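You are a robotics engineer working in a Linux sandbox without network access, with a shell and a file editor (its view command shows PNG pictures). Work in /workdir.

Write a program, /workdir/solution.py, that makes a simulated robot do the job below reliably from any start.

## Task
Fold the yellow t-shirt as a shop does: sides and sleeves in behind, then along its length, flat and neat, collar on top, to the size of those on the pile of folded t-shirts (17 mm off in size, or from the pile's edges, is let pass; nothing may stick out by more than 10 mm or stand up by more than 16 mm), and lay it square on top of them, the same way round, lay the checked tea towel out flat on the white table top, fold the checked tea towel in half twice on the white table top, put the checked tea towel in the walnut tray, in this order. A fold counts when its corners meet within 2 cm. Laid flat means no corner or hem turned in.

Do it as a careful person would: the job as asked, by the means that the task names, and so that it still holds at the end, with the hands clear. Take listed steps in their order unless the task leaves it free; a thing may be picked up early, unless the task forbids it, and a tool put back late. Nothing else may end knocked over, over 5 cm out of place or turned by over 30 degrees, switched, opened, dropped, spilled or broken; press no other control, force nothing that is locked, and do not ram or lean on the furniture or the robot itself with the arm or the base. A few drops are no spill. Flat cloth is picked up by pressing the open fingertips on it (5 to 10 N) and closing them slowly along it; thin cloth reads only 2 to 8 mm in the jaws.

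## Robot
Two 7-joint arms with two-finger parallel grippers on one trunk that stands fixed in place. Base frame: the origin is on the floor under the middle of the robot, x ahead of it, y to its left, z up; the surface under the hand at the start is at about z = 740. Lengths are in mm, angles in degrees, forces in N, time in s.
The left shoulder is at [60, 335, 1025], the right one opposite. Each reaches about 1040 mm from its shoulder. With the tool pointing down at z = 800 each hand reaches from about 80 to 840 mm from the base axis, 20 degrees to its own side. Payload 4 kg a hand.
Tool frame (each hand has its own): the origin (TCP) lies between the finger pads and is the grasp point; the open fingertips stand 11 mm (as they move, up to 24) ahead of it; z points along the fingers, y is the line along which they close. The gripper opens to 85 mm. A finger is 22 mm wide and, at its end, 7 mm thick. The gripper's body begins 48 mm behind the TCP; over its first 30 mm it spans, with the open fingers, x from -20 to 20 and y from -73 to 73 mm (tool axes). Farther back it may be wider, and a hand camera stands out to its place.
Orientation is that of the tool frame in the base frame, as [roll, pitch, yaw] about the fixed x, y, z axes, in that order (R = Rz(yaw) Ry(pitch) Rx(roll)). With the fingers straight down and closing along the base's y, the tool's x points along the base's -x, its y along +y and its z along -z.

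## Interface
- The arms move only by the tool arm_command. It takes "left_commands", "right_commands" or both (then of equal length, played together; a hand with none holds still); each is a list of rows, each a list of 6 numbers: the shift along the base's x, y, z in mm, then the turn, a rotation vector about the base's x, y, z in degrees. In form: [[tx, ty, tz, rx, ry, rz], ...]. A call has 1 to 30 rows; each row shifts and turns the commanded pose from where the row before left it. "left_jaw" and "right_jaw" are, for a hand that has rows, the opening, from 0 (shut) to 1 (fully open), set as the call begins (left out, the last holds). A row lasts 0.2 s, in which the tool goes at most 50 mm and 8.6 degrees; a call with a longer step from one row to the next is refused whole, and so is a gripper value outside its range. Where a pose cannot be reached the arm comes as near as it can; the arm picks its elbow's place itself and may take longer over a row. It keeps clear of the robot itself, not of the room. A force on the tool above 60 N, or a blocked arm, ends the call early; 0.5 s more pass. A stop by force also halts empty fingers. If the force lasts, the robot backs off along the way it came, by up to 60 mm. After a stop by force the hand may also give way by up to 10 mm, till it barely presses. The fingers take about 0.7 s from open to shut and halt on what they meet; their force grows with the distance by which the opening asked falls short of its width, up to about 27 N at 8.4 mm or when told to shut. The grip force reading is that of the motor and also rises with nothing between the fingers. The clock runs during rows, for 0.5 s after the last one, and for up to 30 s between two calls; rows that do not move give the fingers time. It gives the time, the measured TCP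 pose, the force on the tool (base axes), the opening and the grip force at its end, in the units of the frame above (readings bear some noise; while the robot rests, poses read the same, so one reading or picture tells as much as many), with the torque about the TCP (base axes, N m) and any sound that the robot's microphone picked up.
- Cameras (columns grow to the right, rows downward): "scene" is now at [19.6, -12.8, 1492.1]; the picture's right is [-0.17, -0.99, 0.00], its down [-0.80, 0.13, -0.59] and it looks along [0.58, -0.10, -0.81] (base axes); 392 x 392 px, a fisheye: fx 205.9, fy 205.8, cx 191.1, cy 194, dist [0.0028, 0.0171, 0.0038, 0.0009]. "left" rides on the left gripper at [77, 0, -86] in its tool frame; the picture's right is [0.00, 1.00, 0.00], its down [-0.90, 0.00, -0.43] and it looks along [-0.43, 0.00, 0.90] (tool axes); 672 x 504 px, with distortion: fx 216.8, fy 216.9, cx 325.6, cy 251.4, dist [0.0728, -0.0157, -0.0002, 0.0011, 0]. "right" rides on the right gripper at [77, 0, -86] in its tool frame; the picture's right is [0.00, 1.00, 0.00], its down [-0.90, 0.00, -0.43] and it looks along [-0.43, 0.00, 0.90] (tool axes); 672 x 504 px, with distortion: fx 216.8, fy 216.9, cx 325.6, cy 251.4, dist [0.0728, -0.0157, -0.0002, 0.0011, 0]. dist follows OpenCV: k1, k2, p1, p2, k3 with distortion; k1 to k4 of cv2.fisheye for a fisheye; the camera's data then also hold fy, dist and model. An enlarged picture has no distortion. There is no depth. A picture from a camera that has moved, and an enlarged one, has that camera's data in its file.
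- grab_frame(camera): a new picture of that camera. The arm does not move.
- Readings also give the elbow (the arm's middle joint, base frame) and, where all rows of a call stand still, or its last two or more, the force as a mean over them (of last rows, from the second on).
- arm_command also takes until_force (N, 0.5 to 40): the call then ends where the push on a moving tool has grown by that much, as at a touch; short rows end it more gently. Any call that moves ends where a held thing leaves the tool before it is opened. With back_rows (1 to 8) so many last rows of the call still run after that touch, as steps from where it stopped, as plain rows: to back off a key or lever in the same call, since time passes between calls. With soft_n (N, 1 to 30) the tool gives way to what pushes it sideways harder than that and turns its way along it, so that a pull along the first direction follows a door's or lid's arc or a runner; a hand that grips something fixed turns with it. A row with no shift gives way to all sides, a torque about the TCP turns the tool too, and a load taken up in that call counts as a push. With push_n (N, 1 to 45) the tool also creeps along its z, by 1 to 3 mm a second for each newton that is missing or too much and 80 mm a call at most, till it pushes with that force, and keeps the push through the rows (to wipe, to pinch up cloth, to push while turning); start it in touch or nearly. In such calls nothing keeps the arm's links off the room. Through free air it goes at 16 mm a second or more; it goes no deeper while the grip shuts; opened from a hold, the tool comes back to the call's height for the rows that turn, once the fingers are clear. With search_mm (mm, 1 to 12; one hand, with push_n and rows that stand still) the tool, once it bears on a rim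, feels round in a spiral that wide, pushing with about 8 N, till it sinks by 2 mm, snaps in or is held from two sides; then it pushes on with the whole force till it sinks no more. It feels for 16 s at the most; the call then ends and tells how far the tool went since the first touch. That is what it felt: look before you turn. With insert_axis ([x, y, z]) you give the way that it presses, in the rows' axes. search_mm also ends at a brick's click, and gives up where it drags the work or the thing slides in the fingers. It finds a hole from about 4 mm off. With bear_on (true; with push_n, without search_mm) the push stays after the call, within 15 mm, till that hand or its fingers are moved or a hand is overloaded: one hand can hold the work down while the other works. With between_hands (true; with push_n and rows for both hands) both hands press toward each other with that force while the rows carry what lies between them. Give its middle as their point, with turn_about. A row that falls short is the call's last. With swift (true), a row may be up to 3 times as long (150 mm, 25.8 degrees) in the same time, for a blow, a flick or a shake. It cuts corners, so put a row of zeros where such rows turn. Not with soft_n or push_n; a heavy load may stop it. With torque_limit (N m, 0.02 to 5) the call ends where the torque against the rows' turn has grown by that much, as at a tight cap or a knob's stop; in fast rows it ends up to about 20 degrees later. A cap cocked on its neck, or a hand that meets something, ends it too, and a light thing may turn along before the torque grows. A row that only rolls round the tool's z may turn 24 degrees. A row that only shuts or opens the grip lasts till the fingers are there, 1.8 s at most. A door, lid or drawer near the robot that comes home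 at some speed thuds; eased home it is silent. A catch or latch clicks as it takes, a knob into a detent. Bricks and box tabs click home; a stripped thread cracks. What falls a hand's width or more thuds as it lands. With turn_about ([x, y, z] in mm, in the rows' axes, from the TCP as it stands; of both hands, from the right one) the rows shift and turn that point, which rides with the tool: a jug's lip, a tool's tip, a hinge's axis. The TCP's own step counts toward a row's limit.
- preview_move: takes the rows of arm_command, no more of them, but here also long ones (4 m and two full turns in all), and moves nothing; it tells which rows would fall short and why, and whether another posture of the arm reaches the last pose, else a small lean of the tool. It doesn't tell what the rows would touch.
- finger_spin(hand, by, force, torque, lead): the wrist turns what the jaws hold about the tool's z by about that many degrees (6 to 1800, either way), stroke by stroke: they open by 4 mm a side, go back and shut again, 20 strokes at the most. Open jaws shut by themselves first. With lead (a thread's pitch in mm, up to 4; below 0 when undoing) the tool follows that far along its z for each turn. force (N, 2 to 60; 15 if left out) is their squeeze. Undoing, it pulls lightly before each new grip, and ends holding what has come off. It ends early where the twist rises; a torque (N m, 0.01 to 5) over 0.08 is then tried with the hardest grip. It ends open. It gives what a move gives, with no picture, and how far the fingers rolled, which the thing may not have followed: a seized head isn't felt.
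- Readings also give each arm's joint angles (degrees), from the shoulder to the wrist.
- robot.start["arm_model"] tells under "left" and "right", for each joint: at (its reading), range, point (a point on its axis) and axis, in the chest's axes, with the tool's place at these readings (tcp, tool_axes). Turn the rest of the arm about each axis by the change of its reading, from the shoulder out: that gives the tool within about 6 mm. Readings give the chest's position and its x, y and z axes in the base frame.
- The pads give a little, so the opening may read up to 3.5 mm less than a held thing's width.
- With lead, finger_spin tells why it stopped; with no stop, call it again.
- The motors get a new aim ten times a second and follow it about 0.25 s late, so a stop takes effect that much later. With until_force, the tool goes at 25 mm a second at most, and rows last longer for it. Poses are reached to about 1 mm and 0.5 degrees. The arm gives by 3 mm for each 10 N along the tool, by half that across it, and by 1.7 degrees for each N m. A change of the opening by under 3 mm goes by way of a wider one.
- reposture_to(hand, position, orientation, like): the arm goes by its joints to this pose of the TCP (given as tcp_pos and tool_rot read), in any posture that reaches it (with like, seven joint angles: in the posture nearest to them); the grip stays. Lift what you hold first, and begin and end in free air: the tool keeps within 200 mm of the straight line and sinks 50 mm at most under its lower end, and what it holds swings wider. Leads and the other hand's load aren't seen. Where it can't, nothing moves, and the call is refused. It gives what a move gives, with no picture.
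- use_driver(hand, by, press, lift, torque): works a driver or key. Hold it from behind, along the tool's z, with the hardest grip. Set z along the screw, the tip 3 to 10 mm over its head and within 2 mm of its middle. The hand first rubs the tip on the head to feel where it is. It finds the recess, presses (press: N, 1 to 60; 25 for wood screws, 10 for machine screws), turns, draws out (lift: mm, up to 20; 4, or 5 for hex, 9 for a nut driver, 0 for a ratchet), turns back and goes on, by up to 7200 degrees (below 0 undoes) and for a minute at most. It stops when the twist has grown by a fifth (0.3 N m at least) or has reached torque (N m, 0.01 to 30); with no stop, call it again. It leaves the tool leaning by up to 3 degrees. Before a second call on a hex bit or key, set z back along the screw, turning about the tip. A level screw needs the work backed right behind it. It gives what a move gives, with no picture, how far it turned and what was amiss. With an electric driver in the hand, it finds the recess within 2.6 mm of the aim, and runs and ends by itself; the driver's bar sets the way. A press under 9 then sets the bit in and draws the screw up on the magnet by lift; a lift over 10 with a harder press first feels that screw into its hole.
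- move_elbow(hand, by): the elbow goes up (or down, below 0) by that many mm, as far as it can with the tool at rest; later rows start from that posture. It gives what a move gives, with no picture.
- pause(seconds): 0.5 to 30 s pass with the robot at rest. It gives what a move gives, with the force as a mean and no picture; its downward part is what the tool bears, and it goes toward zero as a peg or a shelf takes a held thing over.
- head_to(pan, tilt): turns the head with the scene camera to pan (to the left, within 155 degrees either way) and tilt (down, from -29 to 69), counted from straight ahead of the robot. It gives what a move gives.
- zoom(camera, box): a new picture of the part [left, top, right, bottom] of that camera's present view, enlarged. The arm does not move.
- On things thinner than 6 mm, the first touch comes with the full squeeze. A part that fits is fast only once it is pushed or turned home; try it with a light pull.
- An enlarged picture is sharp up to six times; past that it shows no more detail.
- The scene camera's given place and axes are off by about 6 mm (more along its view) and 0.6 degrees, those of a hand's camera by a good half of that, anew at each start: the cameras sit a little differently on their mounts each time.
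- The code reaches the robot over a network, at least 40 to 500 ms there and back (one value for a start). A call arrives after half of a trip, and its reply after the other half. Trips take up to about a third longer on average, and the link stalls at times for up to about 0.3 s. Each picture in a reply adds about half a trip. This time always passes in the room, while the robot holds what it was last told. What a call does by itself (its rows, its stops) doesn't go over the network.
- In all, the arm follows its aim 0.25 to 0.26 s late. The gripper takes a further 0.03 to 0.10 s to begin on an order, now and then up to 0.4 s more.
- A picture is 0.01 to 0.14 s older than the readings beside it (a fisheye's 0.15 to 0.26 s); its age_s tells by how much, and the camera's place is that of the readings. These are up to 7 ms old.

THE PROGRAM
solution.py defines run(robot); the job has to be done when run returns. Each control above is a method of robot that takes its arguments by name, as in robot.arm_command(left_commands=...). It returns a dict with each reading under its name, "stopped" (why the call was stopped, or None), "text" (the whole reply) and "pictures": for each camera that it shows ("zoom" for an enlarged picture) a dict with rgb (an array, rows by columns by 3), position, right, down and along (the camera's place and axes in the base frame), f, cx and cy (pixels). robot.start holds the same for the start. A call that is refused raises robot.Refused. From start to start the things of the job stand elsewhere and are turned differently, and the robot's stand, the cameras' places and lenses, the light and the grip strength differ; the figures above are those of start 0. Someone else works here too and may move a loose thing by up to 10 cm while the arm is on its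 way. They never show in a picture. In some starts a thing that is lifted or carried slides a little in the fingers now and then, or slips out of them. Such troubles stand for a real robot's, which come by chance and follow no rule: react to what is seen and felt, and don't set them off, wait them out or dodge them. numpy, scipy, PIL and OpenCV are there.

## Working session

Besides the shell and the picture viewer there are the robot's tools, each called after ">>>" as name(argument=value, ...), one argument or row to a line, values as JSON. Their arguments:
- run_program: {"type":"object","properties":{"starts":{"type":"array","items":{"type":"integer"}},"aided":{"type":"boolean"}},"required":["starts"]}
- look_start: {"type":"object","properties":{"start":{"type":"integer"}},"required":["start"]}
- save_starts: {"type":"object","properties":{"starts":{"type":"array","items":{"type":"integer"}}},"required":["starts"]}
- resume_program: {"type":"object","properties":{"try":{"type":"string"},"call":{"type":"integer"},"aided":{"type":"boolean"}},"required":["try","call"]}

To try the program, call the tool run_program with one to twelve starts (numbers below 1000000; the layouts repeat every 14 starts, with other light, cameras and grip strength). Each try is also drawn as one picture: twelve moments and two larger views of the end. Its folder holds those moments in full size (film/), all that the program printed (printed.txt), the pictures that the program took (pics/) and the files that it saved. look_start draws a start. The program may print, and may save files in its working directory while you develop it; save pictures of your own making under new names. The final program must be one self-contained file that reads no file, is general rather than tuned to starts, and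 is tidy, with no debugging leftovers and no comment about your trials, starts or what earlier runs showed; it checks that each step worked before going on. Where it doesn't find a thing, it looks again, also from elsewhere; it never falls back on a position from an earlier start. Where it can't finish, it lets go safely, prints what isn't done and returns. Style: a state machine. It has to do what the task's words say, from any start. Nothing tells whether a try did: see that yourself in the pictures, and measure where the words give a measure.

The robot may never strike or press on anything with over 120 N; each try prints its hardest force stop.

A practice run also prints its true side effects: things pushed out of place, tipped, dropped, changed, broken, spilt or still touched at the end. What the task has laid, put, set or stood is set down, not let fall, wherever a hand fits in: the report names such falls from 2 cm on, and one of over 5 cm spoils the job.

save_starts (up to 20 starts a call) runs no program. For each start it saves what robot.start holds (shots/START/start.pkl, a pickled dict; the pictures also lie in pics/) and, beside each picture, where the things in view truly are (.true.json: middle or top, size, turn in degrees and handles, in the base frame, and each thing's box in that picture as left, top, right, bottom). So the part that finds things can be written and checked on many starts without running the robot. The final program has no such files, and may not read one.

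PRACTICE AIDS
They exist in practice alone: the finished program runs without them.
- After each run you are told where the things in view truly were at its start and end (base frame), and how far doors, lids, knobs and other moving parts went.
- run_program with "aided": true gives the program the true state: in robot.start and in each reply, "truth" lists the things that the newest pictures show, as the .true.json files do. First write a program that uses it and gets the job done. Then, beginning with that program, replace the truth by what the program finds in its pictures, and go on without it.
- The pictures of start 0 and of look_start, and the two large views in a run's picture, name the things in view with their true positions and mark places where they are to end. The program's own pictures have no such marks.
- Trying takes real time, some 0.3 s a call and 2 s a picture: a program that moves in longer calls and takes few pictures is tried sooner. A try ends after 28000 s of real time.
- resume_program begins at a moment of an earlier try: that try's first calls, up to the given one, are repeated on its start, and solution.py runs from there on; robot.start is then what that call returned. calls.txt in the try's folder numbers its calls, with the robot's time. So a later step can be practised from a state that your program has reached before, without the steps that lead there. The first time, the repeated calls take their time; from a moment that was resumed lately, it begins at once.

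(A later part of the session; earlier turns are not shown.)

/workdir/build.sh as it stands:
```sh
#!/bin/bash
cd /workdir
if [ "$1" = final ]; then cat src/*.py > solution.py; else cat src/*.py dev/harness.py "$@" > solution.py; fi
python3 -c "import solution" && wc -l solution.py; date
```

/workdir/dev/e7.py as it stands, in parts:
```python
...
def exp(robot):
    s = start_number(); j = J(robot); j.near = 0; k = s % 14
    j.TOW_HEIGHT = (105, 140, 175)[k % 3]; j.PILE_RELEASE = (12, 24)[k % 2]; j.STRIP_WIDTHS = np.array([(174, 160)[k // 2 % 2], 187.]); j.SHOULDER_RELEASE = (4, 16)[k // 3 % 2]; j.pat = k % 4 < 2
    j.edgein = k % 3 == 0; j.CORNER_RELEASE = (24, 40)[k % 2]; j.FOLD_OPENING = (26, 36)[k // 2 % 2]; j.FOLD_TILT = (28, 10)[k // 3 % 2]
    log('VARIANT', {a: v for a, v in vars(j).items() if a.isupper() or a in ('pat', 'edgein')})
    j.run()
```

```bash
cd /workdir && python3 dev/fake4.py 0 2 3 4 5 6 7 8 9 10 11 12 13 | sed 's/spread_sh:[0-9]* //g; s/check_shi:[0-9]* //g; s/spread_to:[0-9]* //g' ; grep -A22 "^PILE" runs/009_start2/log.txt | grep -v zoom | cut -c1-170 | head -40
```

```text
The job is done.
0 y0 30.0 sim 372 cpu 3 tray->[884, -385, 96]/7 heap->[488, 370] fold_firs:19 heap->[924, 370] fold_firs:64 fold_seco:14 fetch_pil:5 pile->[477, -111, 90] fold_onto:75 return_pi:6 pile->[603, -457, 118] halve_tow:89 quarter_t:14 tray->[675, 30, 90]/7 load_tray:44 tray->[645, -80, 111]/7
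The job is done.
2 y0 120.0 sim 351 cpu 3 tray->[844, -295, 95]/7 fold_firs:22 heap->[924, 470] fold_firs:63 fold_seco:18 fetch_pil:5 pile->[536, -111, 96] fold_onto:71 return_pi:3 pile->[585, -280, 104] halve_tow:27 quarter_t:16 tray->[675, 120, 90]/7 load_tray:47 tray->[691, 42, 20]/7
The job is done.
3 y0 30.0 sim 344 cpu 3 heap->[488, 370] fold_firs:19 heap->[924, 370] fold_firs:64 fold_seco:11 fetch_pil:5 pile->[477, -111, 90] fold_onto:76 return_pi:5 pile->[492, -458, 94] halve_tow:40 quarter_t:14 tray->[675, 30, 90]/7 load_tray:44 tray->[767, -448, 2]/7
The job is done.
4 y0 -20.0 sim 370 cpu 3 tray->[804, -395, -2]/7 heap->[488, 285] fold_firs:20 heap->[924, 285] fold_firs:61 fold_seco:10 fetch_pil:5 pile->[477, -187, 90] fold_onto:56 return_pi:6 pile->[535, -590, 105] halve_tow:36 quarter_t:15 tray->[675, -20, -90]/7 load_tray:43 tray->[726, -250, -152]/7
The job is done.
5 y0 30.0 sim 367 cpu 3 tray->[844, -385, 96]/7 heap->[488, 370] fold_firs:19 heap->[924, 370] fold_firs:60 fold_seco:20 fetch_pil:5 pile->[535, -111, 95] fold_onto:72 return_pi:4 pile->[581, -371, 88] halve_tow:40 quarter_t:14 tray->[675, 30, 90]/7 load_tray:44 tray->[579, -39, 111]/7
The job is done.
6 y0 30.0 sim 359 cpu 3 tray->[824, -355, 8]/7 heap->[488, 370] fold_firs:19 heap->[924, 370] fold_firs:64 fold_seco:12 fetch_pil:5 pile->[480, -111, 90] fold_onto:75 return_pi:4 pile->[523, -525, 77] halve_tow:89 quarter_t:14 tray->[675, 30, 90]/7 load_tray:44 tray->[736, -183, 23]/7
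The job is done.
7 y0 115.0 sim 342 cpu 3 heap->[488, 455] fold_firs:21 heap->[924, 455] fold_firs:62 fold_seco:14 fetch_pil:5 pile->[495, -111, 91] fold_onto:73 return_pi:3 pile->[511, -268, 88] halve_tow:52 quarter_t:16 tray->[675, 115, 90]/7 load_tray:47 tray->[787, -357, 76]/7
The job is done.
8 y0 30.0 sim 373 cpu 3 tray->[764, -375, 92]/7 heap->[488, 370] fold_firs:19 heap->[924, 370] fold_firs:64 fold_seco:14 fetch_pil:5 pile->[477, -111, 90] fold_onto:113 return_pi:5 pile->[495, -508, 92] halve_tow:89 quarter_t:14 tray->[675, 30, 90]/7 load_tray:44 tray->[760, -307, 77]/7
The job is done.
9 y0 55.0 sim 367 cpu 3 tray->[844, -365, 107]/7 heap->[488, 395] fold_firs:20 heap->[924, 395] fold_firs:60 fold_seco:18 fetch_pil:5 pile->[512, -111, 93] fold_onto:64 return_pi:4 pile->[579, -348, 103] halve_tow:42 quarter_t:14 tray->[675, 55, 90]/7 load_tray:44 tray->[683, -14, 107]/7
The job is done.
10 y0 -20.0 sim 358 cpu 3 tray->[824, -395, 8]/7 heap->[488, 285] fold_firs:20 heap->[924, 285] fold_firs:61 fold_seco:7 fetch_pil:5 pile->[477, -187, 90] fold_onto:56 return_pi:6 pile->[557, -553, 112] halve_tow:36 quarter_t:15 tray->[675, -20, 90]/7 load_tray:43 tray->[556, -193, 8]/7
The job is done.
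11 y0 170.0 sim 343 cpu 3 heap->[488, 510] fold_firs:23 heap->[924, 510] fold_firs:69 fold_seco:11 fetch_pil:5 pile->[474, -111, 90] fold_onto:90 return_pi:3 pile->[475, -215, 92] halve_tow:61 quarter_t:13 tray->[675, 170, 90]/7 load_tray:50 tray->[738, -218, 90]/7
The job is done.
12 y0 30.0 sim 359 cpu 3 heap->[488, 370] fold_firs:19 heap->[924, 370] fold_firs:64 fold_seco:14 fetch_pil:5 pile->[477, -111, 90] fold_onto:75 return_pi:5 pile->[488, -487, 93] halve_tow:89 quarter_t:14 tray->[675, 30, 90]/7 load_tray:44 tray->[754, -424, 80]/7
The job is done.
13 y0 85.0 sim 362 cpu 3 tray->[864, -295, 175]/7 fold_firs:22 heap->[924, 470] fold_firs:60 fold_seco:20 fetch_pil:5 pile->[535, -111, 96] fold_onto:66 return_pi:3 pile->[573, -301, 93] halve_tow:48 quarter_t:14 tray->[675, 85, 90]/7 load_tray:46 tray->[649, 109, 145]/7
PILE [540, -191] 17.2 [([539, -192, 771], 16.0), ([542, -185, 750], 14.0)]
134 preview_move real 0.8 (1185) every row is in reach
135 arm_command real 3.4 (1188) sim 221.3 rows 12 {'left_jaw': 0.52, 'right_jaw': 0.52} 
      l [603.5, 142.3, 899.2] F[1.7, -0.8, -0.6] w43.8 g0 q[14, 41, 6, 76, -21, 63, -87]
      r [592.5, -6.3, 894.6] F[-0.3, 1.0, 0.7] w44.2 g0 q[6, 50, -41, 72, 24, 57, 34]
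136 arm_command real 12.9 (1201) sim 223.5 rows 4  
      l [603.2, 141.7, 768.2] F[0.6, 0.4, 0.9] w43.8 g0 q[13, 52, 3, 82, -24, 47, -81]
      r [591.8, -6.0, 767.1] F[0.4, -0.5, 4.9] w44.2 g1 q[7, 59, -36, 78, 30, 42, 31]
137 arm_command real 12.1 (1213) sim 224.7 rows 3 {'push_n': 7.0} 
      l [604.7, 140.7, 766.3] F[-1.3, 1.0, 4.9] w44.3 g1 q[13, 52, 3, 82, -25, 46, -81]
      r [592.0, -5.8, 766.9] F[-0.9, -1.1, 6.0] w44.3 g2 q[7, 60, -36, 78, 30, 42, 31]
138 arm_command real 26.9 (1240) sim 226.5 rows 1 {'left_jaw': 0.0, 'right_jaw': 0.0, 'push_n': 7.0} 
      l [604.8, 139.9, 768.5] F[-0.4, -0.3, 6.3] w5.6 g24 q[13, 52, 3, 82, -25, 46, -81]
      r [592.5, -5.2, 769.2] F[0.2, 0.6, 5.5] w5.1 g26 q[7, 59, -37, 78, 29, 42, 31]
139 arm_command real 156.6 (1397) sim 231.6 rows 19  
      l [554.1, 8.2, 992.9] F[0.0, 0.4, -0.9] w4.6 g38 q[26, 52, -6, 38, -6, 101, -48]
      r [412.4, -37.5, 993.9] F[0.2, -0.9, -0.5] w3.6 g39 q[22, 16, -28, 102, 19, 52, -51]
   T yellow {'own_corners': [[416, -48, 765], [532, -1, 782], [442, -22, 824], [478, -25, 810]], 'neck': [467, 5, 761], 'lies_open': 0.11, 'top_z': 986, 'corners': [[366,
141 arm_command real 110.0 (1511) sim 234.9 rows 13  
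      l [628.3, -253.4, 816.4] F[-0.9, 0.5, 2.9] w4.6 g39 q[42, 70, -3, 31, -6, 58, -58]
      r [497.8, -310.5, 817.6] F[-1.6, 1.6, 4.7] w3.6 g38 q[-38, 40, -38, 114, 7, 25, 10]
142 arm_command real 25.7 (1536) sim 236.7 rows 2 {'left_jaw': 0.35, 'right_jaw': 0.35} 
```

```bash
cd /workdir && sed -i 's/j.PILE_RELEASE = (12, 24)/j.PILE_RELEASE = (18, 30)/' dev/e7.py && ./build.sh dev/common.py dev/e7.py
```

```text
1869 solution.py
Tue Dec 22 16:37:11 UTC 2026
```

>>> run_program(
  starts=[42,43,44,45,46,47,48,49,50,51,52,53],
  aided=true,
)

```text
start 42: the program ran to its end; ended at 986 s after 489 calls; force stops 0; side effects: none; picture: runs/010_start42/film.png
truly, at the start (base frame, mm): yellow t-shirt middle [770.0, 341.0, 773.0], its own corners (two of the hem, then the upper outer ends) [[714.0, 265.0, 742.0], [701.0, 441.0, 745.0], [769.0, 410.0, 741.0], [772.0, 320.0, 741.0]], the middle of its top edge [790.0, 405.0, 742.0], 18% lying open; checked tea towel middle [521.0, 357.0, 759.0], its own corners [[471.0, 359.0, 741.0], [431.0, 288.0, 762.0], [631.0, 350.0, 744.0], [615.0, 474.0, 741.0]], 22% lying open; white table top top [699.0, -40.0, 740.0], turned 90.0 degrees; linen tray top [647.0, -79.0, 746.0], turned 111.0 degrees; long brass spacer middle [569.0, 658.0, 773.0], turned -90.0 degrees; nylon collar middle [424.0, 635.0, 745.0], turned -90.0 degrees; domed nut middle [359.0, 645.0, 751.0], turned -90.0 degrees; long brass spacer middle [569.0, 708.0, 773.0], turned -90.0 degrees; iron bridge middle [489.0, 710.0, 748.0], turned -90.0 degrees; grind wheel middle [424.0, 710.0, 746.0], turned -90.0 degrees
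truly, at the end (base frame, mm): yellow t-shirt middle [621.0, -459.0, 792.0], its own corners (two of the hem, then the upper outer ends) [[536.0, -400.0, 790.0], [608.0, -376.0, 789.0], [573.0, -429.0, 797.0], [632.0, -414.0, 790.0]], the middle of its top edge [557.0, -363.0, 783.0], 31% lying open; checked tea towel middle [689.0, 10.0, 743.0], its own corners [[476.0, -139.0, 741.0], [488.0, 149.0, 745.0], [902.0, 155.0, 742.0], [878.0, -83.0, 755.0]], 92% lying open; white table top top [699.0, -40.0, 740.0], turned 90.0 degrees; linen tray top [863.0, -386.0, 746.0], turned 111.0 degrees; walnut tray middle [863.0, -386.0, 755.0], turned 111.0 degrees
spread_towel: the left hand is empty
<run_path>.Stop: time spread_towel

start 43: the program ran to its end; ended at 888 s after 472 calls; force stops 0; side effects: none; picture: runs/010_start43/film.png
truly, at the start (base frame, mm): yellow t-shirt middle [789.0, 308.0, 773.0], its own corners (two of the hem, then the upper outer ends) [[760.0, 218.0, 742.0], [692.0, 381.0, 745.0], [766.0, 373.0, 741.0], [798.0, 288.0, 741.0]], the middle of its top edge [788.0, 375.0, 742.0], 18% lying open; checked tea towel middle [507.0, 318.0, 759.0], its own corners [[465.0, 317.0, 741.0], [415.0, 255.0, 761.0], [617.0, 293.0, 741.0], [547.0, 455.0, 741.0]], 21% lying open; white table top top [699.0, -40.0, 740.0], turned 90.0 degrees; linen tray top [789.0, -297.0, 746.0], turned -3.0 degrees
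truly, at the end (base frame, mm): yellow t-shirt middle [486.0, -427.0, 792.0], its own corners (two of the hem, then the upper outer ends) [[446.0, -342.0, 791.0], [519.0, -343.0, 789.0], [447.0, -364.0, 795.0], [489.0, -369.0, 790.0]], the middle of its top edge [472.0, -313.0, 783.0], 31% lying open; checked tea towel middle [624.0, -16.0, 760.0], its own corners [[615.0, 146.0, 752.0], [559.0, 95.0, 777.0], [573.0, -20.0, 745.0], [488.0, -36.0, 741.0]], 35% lying open; white table top top [699.0, -40.0, 740.0], turned 90.0 degrees; linen tray top [674.0, 15.0, 746.0], turned -90.0 degrees; folded blue t-shirt middle [482.0, -413.0, 771.0], turned 4.0 degrees; domed nut middle [359.0, 645.0, 751.0], turned -90.0 degrees; nylon collar middle [424.0, 635.0, 745.0], turned -90.0 degrees; folded green t-shirt middle [485.0, -405.0, 750.0], turned 4.0 degrees; thumb nut middle [359.0, 710.0, 746.0], turned -90.0 degrees; grind wheel middle [424.0, 710.0, 746.0], turned -90.0 degrees; long brass spacer middle [569.0, 658.0, 773.0], turned -90.0 degrees; iron bridge middle [489.0, 710.0, 748.0], turned -90.0 degrees; long brass spacer middle [569.0, 708.0, 773.0], turned -90.0 degrees; thumb nut middle [359.0, 770.0, 746.0], turned -90.0 degrees; burr spindle middle [569.0, 760.0, 820.0], turned -90.0 degrees; coil spring middle [424.0, 780.0, 748.0], turned -90.0 degrees
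spread_towel: the left hand is empty
spread_towel: stopped in row 17 (right hand): the held thing left the tool; the commanded pose is now the measured one
check_towel: the tray is not in view
check_towel: the tray is not in view
check_towel: the tray is not in view
check_towel: the tray is not in view
check_towel: the tray is not in view
check_towel: the tray is not in view
Giving up in check_towel.
Not done: put the tea towel in the tray; put the tray back in its place

start 44: the program ran to its end; ended at 1003 s after 493 calls; force stops 0; side effects: none; picture: runs/010_start44/film.png
truly, at the start (base frame, mm): yellow t-shirt middle [799.0, 521.0, 773.0], its own corners (two of the hem, then the upper outer ends) [[773.0, 431.0, 742.0], [699.0, 591.0, 745.0], [774.0, 585.0, 741.0], [808.0, 502.0, 741.0]], the middle of its top edge [796.0, 589.0, 742.0], 18% lying open; checked tea towel middle [511.0, 478.0, 761.0], its own corners [[471.0, 524.0, 741.0], [406.0, 459.0, 750.0], [618.0, 474.0, 741.0], [613.0, 565.0, 741.0]], 20% lying open; white table top top [699.0, 110.0, 740.0], turned 90.0 degrees; linen tray top [693.0, 43.0, 746.0], turned -161.0 degrees; walnut tray middle [693.0, 43.0, 755.0], turned -161.0 degrees; domed nut middle [359.0, 795.0, 751.0], turned -90.0 degrees; folded blue t-shirt middle [585.0, -280.0, 771.0], turned 14.0 degrees; nylon collar middle [424.0, 785.0, 745.0], turned -90.0 degrees; folded green t-shirt middle [583.0, -266.0, 750.0], turned 11.0 degrees
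truly, at the end (base frame, mm): yellow t-shirt middle [593.0, -285.0, 791.0], its own corners (two of the hem, then the upper outer ends) [[514.0, -210.0, 790.0], [627.0, -190.0, 786.0], [549.0, -227.0, 794.0], [544.0, -223.0, 791.0]], the middle of its top edge [561.0, -179.0, 784.0], 32% lying open; checked tea towel middle [700.0, 148.0, 744.0], its own corners [[906.0, -6.0, 741.0], [906.0, 263.0, 751.0], [502.0, 312.0, 741.0], [499.0, 62.0, 747.0]], 89% lying open; white table top top [699.0, 110.0, 740.0], turned 90.0 degrees; linen tray top [862.0, -294.0, 746.0], turned -85.0 degrees; walnut tray middle [862.0, -294.0, 755.0], turned -85.0 degrees; folded blue t-shirt middle [591.0, -278.0, 771.0], turned 15.0 degrees; folded green t-shirt middle [591.0, -270.0, 750.0], turned 13.0 degrees
spread_towel: the right hand is empty
<run_path>.Stop: time spread_towel

start 45: the program ran to its end; ended at 908 s after 488 calls; force stops 0; side effects: none; picture: runs/010_start45/film.png
truly, at the start (base frame, mm): yellow t-shirt middle [796.0, 297.0, 773.0], its own corners (two of the hem, then the upper outer ends) [[748.0, 216.0, 742.0], [717.0, 390.0, 745.0], [787.0, 366.0, 741.0], [800.0, 276.0, 741.0]], the middle of its top edge [810.0, 363.0, 742.0], 18% lying open; checked tea towel middle [495.0, 273.0, 762.0], its own corners [[461.0, 291.0, 741.0], [395.0, 241.0, 761.0], [588.0, 250.0, 741.0], [592.0, 361.0, 741.0]], 19% lying open; white table top top [699.0, -90.0, 740.0], turned 90.0 degrees; linen tray top [769.0, -449.0, 746.0], turned -178.0 degrees; folded blue t-shirt middle [492.0, -458.0, 771.0], turned 4.0 degrees; folded green t-shirt middle [497.0, -444.0, 750.0], turned 1.0 degrees; nylon collar middle [424.0,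 585.0, 745.0], turned -90.0 degrees
truly, at the end (base frame, mm): yellow t-shirt middle [503.0, -472.0, 793.0], its own corners (two of the hem, then the upper outer ends) [[458.0, -390.0, 792.0], [503.0, -407.0, 790.0], [458.0, -406.0, 796.0], [524.0, -425.0, 795.0]], the middle of its top edge [488.0, -356.0, 783.0], 30% lying open; checked tea towel middle [756.0, -445.0, 753.0], its own corners [[792.0, -360.0, 775.0], [854.0, -443.0, 751.0], [841.0, -359.0, 774.0], [841.0, -358.0, 747.0]], 26% lying open; white table top top [699.0, -90.0, 740.0], turned 90.0 degrees; linen tray top [771.0, -454.0, 746.0], turned -178.0 degrees; domed nut middle [359.0, 595.0, 751.0], turned -90.0 degrees; folded blue t-shirt middle [500.0, -458.0, 771.0], turned 4.0 degrees; nylon collar middle [424.0, 585.0, 745.0], turned -90.0 degrees; folded green t-shirt middle [504.0, -449.0, 750.0], turned 1.0 degrees; thumb nut middle [359.0, 660.0, 746.0], turned -90.0 degrees; grind wheel middle [424.0, 660.0, 746.0], turned -90.0 degrees; long brass spacer middle [569.0, 608.0, 773.0], turned -90.0 degrees; iron bridge middle [489.0, 660.0, 748.0], turned -90.0 degrees; thumb nut middle [359.0, 720.0, 746.0], turned -90.0 degrees; long brass spacer middle [569.0, 658.0, 773.0], turned -90.0 degrees; burr spindle middle [569.0, 710.0, 820.0], turned -90.0 degrees; coil spring middle [424.0, 730.0, 748.0], turned -90.0 degrees
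quarter_towel: a hand fell short of its path
The job is done.

start 46: the program ran to its end; ended at 1021 s after 457 calls; force stops 0; side effects: none; picture: runs/010_start46/film.png
truly, at the start (base frame, mm): yellow t-shirt middle [786.0, 136.0, 773.0], its own corners (two of the hem, then the upper outer ends) [[733.0, 57.0, 742.0], [713.0, 233.0, 745.0], [782.0, 204.0, 741.0], [788.0, 114.0, 741.0]], the middle of its top edge [803.0, 201.0, 742.0], 18% lying open; checked tea towel middle [478.0, 133.0, 760.0], its own corners [[434.0, 178.0, 741.0], [358.0, 125.0, 756.0], [552.0, 71.0, 741.0], [599.0, 195.0, 741.0]], 21% lying open; white table top top [699.0, -190.0, 740.0], turned 90.0 degrees; linen tray top [726.0, -250.0, 746.0], turned -151.0 degrees; walnut tray middle [726.0, -250.0, 755.0], turned -151.0 degrees; folded blue t-shirt middle [540.0, -580.0, 771.0], turned 14.0 degrees; folded green t-shirt middle [538.0, -567.0, 750.0], turned 11.0 degrees
truly, at the end (base frame, mm): yellow t-shirt middle [549.0, -591.0, 791.0], its own corners (two of the hem, then the upper outer ends) [[481.0, -520.0, 790.0], [598.0, -503.0, 789.0], [515.0, -532.0, 792.0], [535.0, -527.0, 787.0]], the middle of its top edge [503.0, -485.0, 783.0], 33% lying open; checked tea towel middle [651.0, 87.0, 752.0], its own corners [[535.0, 208.0, 741.0], [423.0, 96.0, 751.0], [692.0, 75.0, 754.0], [874.0, 106.0, 746.0]], 46% lying open; white table top top [699.0, -190.0, 740.0], turned 90.0 degrees; linen tray top [822.0, -396.0, 746.0], turned 178.0 degrees; domed nut middle [359.0, 495.0, 751.0], turned -90.0 degrees; thumb nut middle [359.0, 560.0, 746.0], turned -90.0 degrees; grind wheel middle [424.0, 560.0, 746.0], turned -90.0 degrees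; nylon collar middle [424.0, 485.0, 745.0], turned -90.0 degrees; thumb nut middle [359.0, 620.0, 746.0], turned -90.0 degrees; coil spring middle [424.0, 630.0, 748.0], turned -90.0 degrees; iron bridge middle [489.0, 560.0, 748.0], turned -90.0 degrees; burr spindle middle [569.0, 610.0, 820.0], turned -90.0 degrees; folded blue t-shirt middle [544.0, -582.0, 771.0], turned 15.0 degrees; long brass spacer middle [569.0, 508.0, 773.0], turned -90.0 degrees; long brass spacer middle [569.0, 558.0, 773.0], turned -90.0 degrees; folded green t-shirt middle [547.0, -574.0, 750.0], turned 15.0 degrees
fold_onto_pile: no way to reach that
spread_towel: stopped in row 13 (right hand): the held thing left the tool; the commanded pose is now the measured one
spread_towel: the right hand is empty
<run_path>.Stop: time spread_towel

start 47: the program ran to its end; ended at 1007 s after 540 calls; force stops 0; side effects: none; picture: runs/010_start47/film.png
truly, at the start (base frame, mm): yellow t-shirt middle [809.0, 328.0, 773.0], its own corners (two of the hem, then the upper outer ends) [[732.0, 272.0, 742.0], [773.0, 444.0, 745.0], [828.0, 394.0, 741.0], [804.0, 307.0, 741.0]], the middle of its top edge [848.0, 383.0, 742.0], 18% lying open; checked tea towel middle [486.0, 343.0, 762.0], its own corners [[451.0, 363.0, 741.0], [388.0, 308.0, 766.0], [594.0, 322.0, 741.0], [571.0, 429.0, 741.0]], 19% lying open; white table top top [699.0, -40.0, 740.0], turned 90.0 degrees; linen tray top [580.0, -39.0, 746.0], turned -69.0 degrees; walnut tray middle [580.0, -39.0, 755.0], turned -69.0 degrees; nylon collar middle [424.0, 635.0, 745.0], turned -90.0 degrees; long brass spacer middle [569.0, 658.0, 773.0], turned -90.0 degrees; domed nut middle [359.0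, 645.0, 751.0], turned -90.0 degrees; folded blue t-shirt middle [581.0, -371.0, 771.0], turned -2.0 degrees; long brass spacer middle [569.0, 708.0, 773.0], turned -90.0 degrees; folded green t-shirt middle [591.0, -361.0, 750.0], turned -5.0 degrees; iron bridge middle [489.0, 710.0, 748.0], turned -90.0 degrees; grind wheel middle [424.0, 710.0, 746.0], turned -90.0 degrees
truly, at the end (base frame, mm): yellow t-shirt middle [591.0, -384.0, 790.0], its own corners (two of the hem, then the upper outer ends) [[516.0, -300.0, 789.0], [698.0, -326.0, 747.0], [595.0, -319.0, 787.0], [511.0, -300.0, 791.0]], the middle of its top edge [602.0, -269.0, 783.0], 34% lying open; checked tea towel middle [466.0, 17.0, 746.0], its own corners [[478.0, 255.0, 757.0], [565.0, 109.0, 757.0], [414.0, -251.0, 754.0], [576.0, -54.0, 741.0]], 49% lying open; white table top top [699.0, -40.0, 740.0], turned 90.0 degrees; linen tray top [841.0, -385.0, 746.0], turned -84.0 degrees; folded blue t-shirt middle [588.0, -374.0, 771.0], turned 0.0 degrees; folded green t-shirt middle [595.0, -368.0, 750.0], turned -2.0 degrees; nylon collar middle [424.0, 635.0, 745.0], turned -90.0 degrees; domed nut middle [359.0, 645.0, 751.0], turned -90.0 degrees; long brass spacer middle [569.0, 658.0, 773.0], turned -90.0 degrees; grind wheel middle [424.0, 710.0, 746.0], turned -90.0 degrees; iron bridge middle [489.0, 710.0, 748.0], turned -90.0 degrees
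<run_path>.Stop: time spread_towel

start 48: the program ran to its end; ended at 818 s after 415 calls; force stops 0; side effects: none; picture: runs/010_start48/film.png
truly, at the start (base frame, mm): yellow t-shirt middle [794.0, 323.0, 773.0], its own corners (two of the hem, then the upper outer ends) [[741.0, 244.0, 742.0], [721.0, 420.0, 745.0], [790.0, 391.0, 741.0], [796.0, 301.0, 741.0]], the middle of its top edge [812.0, 387.0, 742.0], 18% lying open; checked tea towel middle [484.0, 241.0, 759.0], its own corners [[447.0, 248.0, 741.0], [401.0, 181.0, 762.0], [587.0, 233.0, 741.0], [574.0, 331.0, 741.0]], 20% lying open; white table top top [699.0, -90.0, 740.0], turned 90.0 degrees; linen tray top [738.0, -184.0, 746.0], turned 23.0 degrees
truly, at the end (base frame, mm): yellow t-shirt middle [525.0, -538.0, 793.0], its own corners (two of the hem, then the upper outer ends) [[503.0, -447.0, 790.0], [570.0, -476.0, 789.0], [510.0, -464.0, 795.0], [562.0, -496.0, 792.0]], the middle of its top edge [537.0, -420.0, 783.0], 31% lying open; checked tea towel middle [678.0, 2.0, 755.0], its own corners [[543.0, 28.0, 760.0], [582.0, 36.0, 742.0], [659.0, 136.0, 751.0], [632.0, 98.0, 747.0]], 32% lying open; white table top top [699.0, -90.0, 740.0], turned 90.0 degrees; linen tray top [687.0, 22.0, 746.0], turned 90.0 degrees; domed nut middle [359.0, 595.0, 751.0], turned -90.0 degrees; folded blue t-shirt middle [524.0, -530.0, 771.0], turned -13.0 degrees; nylon collar middle [424.0, 585.0, 745.0], turned -90.0 degrees; folded green t-shirt middle [536.0, -526.0, 750.0], turned -13.0 degrees; thumb nut middle [359.0, 660.0, 746.0], turned -90.0 degrees; grind wheel middle [424.0, 660.0, 746.0], turned -90.0 degrees; long brass spacer middle [569.0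, 608.0, 773.0], turned -90.0 degrees; iron bridge middle [489.0, 660.0, 748.0], turned -90.0 degrees; long brass spacer middle [569.0, 658.0, 773.0], turned -90.0 degrees; thumb nut middle [359.0, 720.0, 746.0], turned -90.0 degrees; burr spindle middle [569.0, 710.0, 820.0], turned -90.0 degrees; coil spring middle [424.0, 730.0, 748.0], turned -90.0 degrees
spread_towel: stopped in row 3 (right hand): the held thing left the tool; the commanded pose is now the measured one
check_towel: the tray is not in view
check_towel: the tray is not in view
check_towel: the tray is not in view
check_towel: the tray is not in view
check_towel: the tray is not in view
check_towel: the tray is not in view
Giving up in check_towel.
Not done: put the tea towel in the tray; put the tray back in its place

start 49: the program ran to its end; ended at 1013 s after 456 calls; force stops 0; side effects: none; picture: runs/010_start49/film.png
truly, at the start (base frame, mm): yellow t-shirt middle [778.0, 440.0, 773.0], its own corners (two of the hem, then the upper outer ends) [[727.0, 360.0, 742.0], [703.0, 535.0, 745.0], [773.0, 508.0, 741.0], [782.0, 418.0, 741.0]], the middle of its top edge [795.0, 505.0, 742.0], 19% lying open; checked tea towel middle [536.0, 350.0, 763.0], its own corners [[489.0, 358.0, 741.0], [454.0, 304.0, 774.0], [639.0, 329.0, 741.0], [611.0, 456.0, 743.0]], 20% lying open; white table top top [699.0, 10.0, 740.0], turned 90.0 degrees; linen tray top [788.0, -357.0, 746.0], turned 76.0 degrees; folded blue t-shirt middle [511.0, -268.0, 771.0], turned -2.0 degrees; folded green t-shirt middle [521.0, -258.0, 750.0], turned -5.0 degrees
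truly, at the end (base frame, mm): yellow t-shirt middle [515.0, -295.0, 795.0], its own corners (two of the hem, then the upper outer ends) [[473.0, -208.0, 790.0], [546.0, -226.0, 787.0], [487.0, -236.0, 795.0], [529.0, -233.0, 787.0]], the middle of its top edge [515.0, -181.0, 783.0], 29% lying open; checked tea towel middle [635.0, 112.0, 742.0], its own corners [[498.0, -108.0, 741.0], [775.0, -92.0, 741.0], [776.0, 326.0, 750.0], [497.0, 321.0, 741.0]], 95% lying open; white table top top [699.0, 10.0, 740.0], turned 90.0 degrees; linen tray top [788.0, -357.0, 746.0], turned 76.0 degrees; walnut tray middle [788.0, -357.0, 755.0], turned 76.0 degrees; folded blue t-shirt middle [522.0, -274.0, 771.0], turned -5.0 degrees; folded green t-shirt middle [530.0, -267.0, 750.0], turned -6.0 degrees; long brass spacer middle [569.0, 708.0, 773.0], turned -90.0 degrees
<run_path>.Stop: time spread_towel

start 50: the program ran to its end; ended at 277 s after 204 calls; force stops 0; side effects: child pile was pushed out of place; picture: runs/010_start50/film.png
truly, at the start (base frame, mm): yellow t-shirt middle [787.0, 250.0, 773.0], its own corners (two of the hem, then the upper outer ends) [[760.0, 159.0, 742.0], [688.0, 320.0, 745.0], [762.0, 314.0, 741.0], [796.0, 231.0, 741.0]], the middle of its top edge [784.0, 317.0, 742.0], 18% lying open; checked tea towel middle [509.0, 303.0, 759.0], its own corners [[443.0, 346.0, 741.0], [424.0, 243.0, 773.0], [615.0, 311.0, 741.0], [603.0, 406.0, 741.0]], 20% lying open; white table top top [699.0, -90.0, 740.0], turned 90.0 degrees; linen tray top [760.0, -308.0, 746.0], turned 77.0 degrees
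truly, at the end (base frame, mm): yellow t-shirt middle [478.0, 253.0, 748.0], its own corners (two of the hem, then the upper outer ends) [[440.0, 22.0, 742.0], [505.0, 32.0, 751.0], [448.0, 383.0, 745.0], [487.0, 348.0, 742.0]], the middle of its top edge [473.0, 445.0, 742.0], 52% lying open; checked tea towel middle [860.0, 352.0, 753.0], its own corners [[689.0, 420.0, 741.0], [676.0, 246.0, 741.0], [912.0, 304.0, 745.0], [936.0, 476.0, 741.0]], 42% lying open; white table top top [699.0, -90.0, 740.0], turned 90.0 degrees; linen tray top [765.0, -376.0, 746.0], turned 93.0 degrees; domed nut middle [359.0, 595.0, 751.0], turned -90.0 degrees; nylon collar middle [424.0, 585.0, 745.0], turned -90.0 degrees; thumb nut middle [359.0, 660.0, 746.0], turned -90.0 degrees; grind wheel middle [424.0, 660.0, 746.0], turned -90.0 degrees; long brass spacer middle [569.0, 608.0, 773.0], turned -90.0 degrees; iron bridge middle [489.0, 660.0, 748.0], turned -90.0 degrees; thumb nut middle [359.0, 720.0, 746.0], turned -90.0 degrees; long brass spacer middle [569.0, 658.0, 773.0], turned -90.0 degrees; burr spindle middle [569.0, 710.0, 820.0], turned -90.0 degrees; coil spring middle [424.0, 730.0, 748.0], turned -90.0 degrees; pin block middle [569.0, 660.0, 752.0], turned -90.0 degrees; mill box middle [507.0, 860.0, 816.0], turned -90.0 degrees
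fold_onto_pile: no way to reach that
fold_onto_pile: no way to reach that
fold_onto_pile: no way to reach that
fold_onto_pile: no way to reach that
fold_onto_pile: no way to reach that
fold_onto_pile: no way to reach that
Giving up in fold_onto_pile.
Not done: fold the t-shirt and lay it on the pile; put the pile back in its place; lay the tea towel out flat; fold the tea towel in half twice; put the tea towel in the tray; put the tray back in its place

start 51: the program ran to its end; ended at 917 s after 555 calls; force stops 1, the hardest at 60 N; side effects: none; picture: runs/010_start51/film.png
truly, at the start (base frame, mm): yellow t-shirt middle [785.0, 367.0, 773.0], its own corners (two of the hem, then the upper outer ends) [[745.0, 281.0, 742.0], [699.0, 452.0, 745.0], [771.0, 434.0, 741.0], [791.0, 346.0, 741.0]], the middle of its top edge [793.0, 434.0, 742.0], 18% lying open; checked tea towel middle [487.0, 364.0, 759.0], its own corners [[434.0, 378.0, 741.0], [409.0, 295.0, 760.0], [585.0, 378.0, 741.0], [564.0, 489.0, 741.0]], 20% lying open; white table top top [699.0, -40.0, 740.0], turned 90.0 degrees; linen tray top [684.0, -15.0, 746.0], turned 107.0 degrees; nylon collar middle [424.0, 635.0, 745.0], turned -90.0 degrees
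truly, at the end (base frame, mm): yellow t-shirt middle [592.0, -361.0, 792.0], its own corners (two of the hem, then the upper outer ends) [[516.0, -297.0, 790.0], [591.0, -281.0, 789.0], [541.0, -315.0, 793.0], [609.0, -322.0, 787.0]], the middle of its top edge [554.0, -249.0, 783.0], 31% lying open; checked tea towel middle [839.0, 36.0, 761.0], its own corners [[776.0, 160.0, 751.0], [828.0, 131.0, 747.0], [734.0, 77.0, 741.0], [733.0, 85.0, 760.0]], 32% lying open; white table top top [699.0, -40.0, 740.0], turned 90.0 degrees; linen tray top [862.0, 39.0, 746.0], turned 90.0 degrees; domed nut middle [359.0, 645.0, 751.0], turned -90.0 degrees; nylon collar middle [424.0, 635.0, 745.0], turned -90.0 degrees; thumb nut middle [359.0, 710.0, 746.0], turned -90.0 degrees; grind wheel middle [424.0, 710.0, 746.0], turned -90.0 degrees; long brass spacer middle [569.0, 658.0, 773.0], turned -90.0 degrees; iron bridge middle [489.0, 710.0, 748.0], turned -90.0 degrees; long brass spacer middle [569.0, 708.0, 773.0], turned -90.0 degrees; folded blue t-shirt middle [585.0, -347.0, 771.0], turned 16.0 degrees; thumb nut middle [359.0, 770.0, 746.0], turned -90.0 degrees; burr spindle middle [569.0, 760.0, 820.0], turned -90.0 degrees; coil spring middle [424.0, 780.0, 748.0], turned -90.0 degrees; pin block middle [569.0, 710.0, 752.0], turned -90.0 degrees
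spread_towel: stopped in row 4 (left hand): the held thing left the tool; the commanded pose is now the measured one
spread_towel: stopped in row 15 (right hand): the held thing left the tool; the commanded pose is now the measured one
load_tray: stopped in row 4 (left hand): the held thing left the tool; the commanded pose is now the measured one
load_tray: stopped in row 1 (left hand): the force on the tool passed its limit at 60 N (the readings are from after the stop); the commanded pose is now the measured one
check_towel: the tray is not in view
check_towel: the tray is not in view
check_towel: the tray is not in view
check_towel: the tray is not in view
check_towel: the tray is not in view
check_towel: the tray is not in view
Giving up in check_towel.
Not done: put the tea towel in the tray; put the tray back in its place

start 52: the program ran to its end; ended at 993 s after 538 calls; force stops 0; side effects: none; picture: runs/010_start52/film.png
truly, at the start (base frame, mm): yellow t-shirt middle [787.0, 183.0, 773.0], its own corners (two of the hem, then the upper outer ends) [[732.0, 106.0, 742.0], [716.0, 282.0, 745.0], [784.0, 252.0, 741.0], [789.0, 162.0, 741.0]], the middle of its top edge [806.0, 248.0, 742.0], 19% lying open; checked tea towel middle [515.0, 209.0, 759.0], its own corners [[477.0, 230.0, 741.0], [399.0, 187.0, 755.0], [622.0, 153.0, 741.0], [654.0, 277.0, 741.0]], 23% lying open; white table top top [699.0, -190.0, 740.0], turned 90.0 degrees; linen tray top [558.0, -193.0, 746.0], turned 8.0 degrees; walnut tray middle [558.0, -193.0, 755.0], turned 8.0 degrees; long brass spacer middle [569.0, 508.0, 773.0], turned -90.0 degrees; nylon collar middle [424.0, 485.0, 745.0], turned -90.0 degrees; domed nut middle [359.0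, 495.0, 751.0], turned -90.0 degrees; long brass spacer middle [569.0, 558.0, 773.0], turned -90.0 degrees
truly, at the end (base frame, mm): yellow t-shirt middle [568.0, -560.0, 795.0], its own corners (two of the hem, then the upper outer ends) [[496.0, -492.0, 791.0], [540.0, -493.0, 790.0], [529.0, -489.0, 790.0], [550.0, -516.0, 790.0]], the middle of its top edge [526.0, -458.0, 783.0], 31% lying open; checked tea towel middle [472.0, -47.0, 747.0], its own corners [[451.0, 213.0, 742.0], [569.0, 41.0, 760.0], [440.0, -287.0, 746.0], [625.0, -126.0, 753.0]], 50% lying open; white table top top [699.0, -190.0, 740.0], turned 90.0 degrees; linen tray top [821.0, -396.0, 746.0], turned 8.0 degrees; nylon collar middle [424.0, 485.0, 745.0], turned -90.0 degrees; domed nut middle [359.0, 495.0, 751.0], turned -90.0 degrees; long brass spacer middle [569.0, 508.0, 773.0], turned -90.0 degrees; folded blue t-shirt middle [557.0, -555.0, 771.0], turned 23.0 degrees; folded green t-shirt middle [565.0, -548.0, 750.0], turned 23.0 degrees; grind wheel middle [424.0, 560.0, 746.0], turned -90.0 degrees; iron bridge middle [489.0, 560.0, 748.0], turned -90.0 degrees; thumb nut middle [359.0, 560.0, 746.0], turned -90.0 degrees; long brass spacer middle [569.0, 558.0, 773.0], turned -90.0 degrees; pin block middle [569.0, 560.0, 752.0], turned -90.0 degrees; burr spindle middle [569.0, 610.0, 820.0], turned -90.0 degrees; thumb nut middle [359.0, 620.0, 746.0], turned -90.0 degrees
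spread_towel: the right hand is empty
<run_path>.Stop: time spread_towel

start 53: the program ran to its end; ended at 902 s after 496 calls; force stops 0; side effects: none; picture: runs/010_start53/film.png
truly, at the start (base frame, mm): yellow t-shirt middle [773.0, 509.0, 773.0], its own corners (two of the hem, then the upper outer ends) [[725.0, 428.0, 742.0], [695.0, 602.0, 745.0], [765.0, 577.0, 741.0], [777.0, 488.0, 741.0]], the middle of its top edge [787.0, 575.0, 742.0], 18% lying open; checked tea towel middle [486.0, 433.0, 760.0], its own corners [[441.0, 463.0, 741.0], [382.0, 403.0, 765.0], [561.0, 391.0, 741.0], [590.0, 528.0, 741.0]], 23% lying open; white table top top [699.0, 110.0, 740.0], turned 90.0 degrees; linen tray top [739.0, -219.0, 746.0], turned 90.0 degrees; folded blue t-shirt middle [475.0, -215.0, 771.0], turned 2.0 degrees; folded green t-shirt middle [481.0, -204.0, 750.0], turned 0.0 degrees
truly, at the end (base frame, mm): yellow t-shirt middle [487.0, -225.0, 794.0], its own corners (two of the hem, then the upper outer ends) [[423.0, -149.0, 790.0], [533.0, -140.0, 786.0], [494.0, -135.0, 783.0], [456.0, -156.0, 792.0]], the middle of its top edge [483.0, -114.0, 783.0], 33% lying open; checked tea towel middle [620.0, 187.0, 743.0], its own corners [[798.0, 339.0, 746.0], [832.0, 60.0, 759.0], [410.0, 40.0, 741.0], [413.0, 327.0, 741.0]], 86% lying open; white table top top [699.0, 110.0, 740.0], turned 90.0 degrees; linen tray top [723.0, -199.0, 746.0], turned 91.0 degrees; folded blue t-shirt middle [479.0, -220.0, 771.0], turned 3.0 degrees; folded green t-shirt middle [486.0, -212.0, 750.0], turned 0.0 degrees; walnut tray middle [723.0, -199.0, 755.0], turned 91.0 degrees
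<run_path>.Stop: time spread_towel
```

```bash
cd /workdir; ls; wc -l src/*.py dev/*.py
```

```text
build.sh
dev
log.txt
mont.py
pics
runs
shots
solution.py
src
src_009
start0
viz
   112 src/a_geometry.py
   330 src/b_motion.py
   271 src/c_vision.py
   152 src/d_towel_vision.py
    79 src/e_shirt_vision.py
   359 src/f_handling.py
   447 src/g_job.py
    47 dev/common.py
    61 dev/e1.py
   104 dev/e2.py
    81 dev/e3.py
    95 dev/e4.py
    26 dev/e5.py
    72 dev/e6.py
    26 dev/e7.py
    30 dev/fake.py
    22 dev/fake2.py
    39 dev/fake3.py
    56 dev/fake4.py
    25 dev/grips.py
    46 dev/harness.py
    76 dev/lib0.py
    24 dev/off.py
    23 dev/t1.py
     9 dev/t2.py
    19 dev/t3.py
    11 dev/t4.py
    11 dev/t5.py
    26 dev/t6.py
    22 dev/t7.py
  2701 total
```

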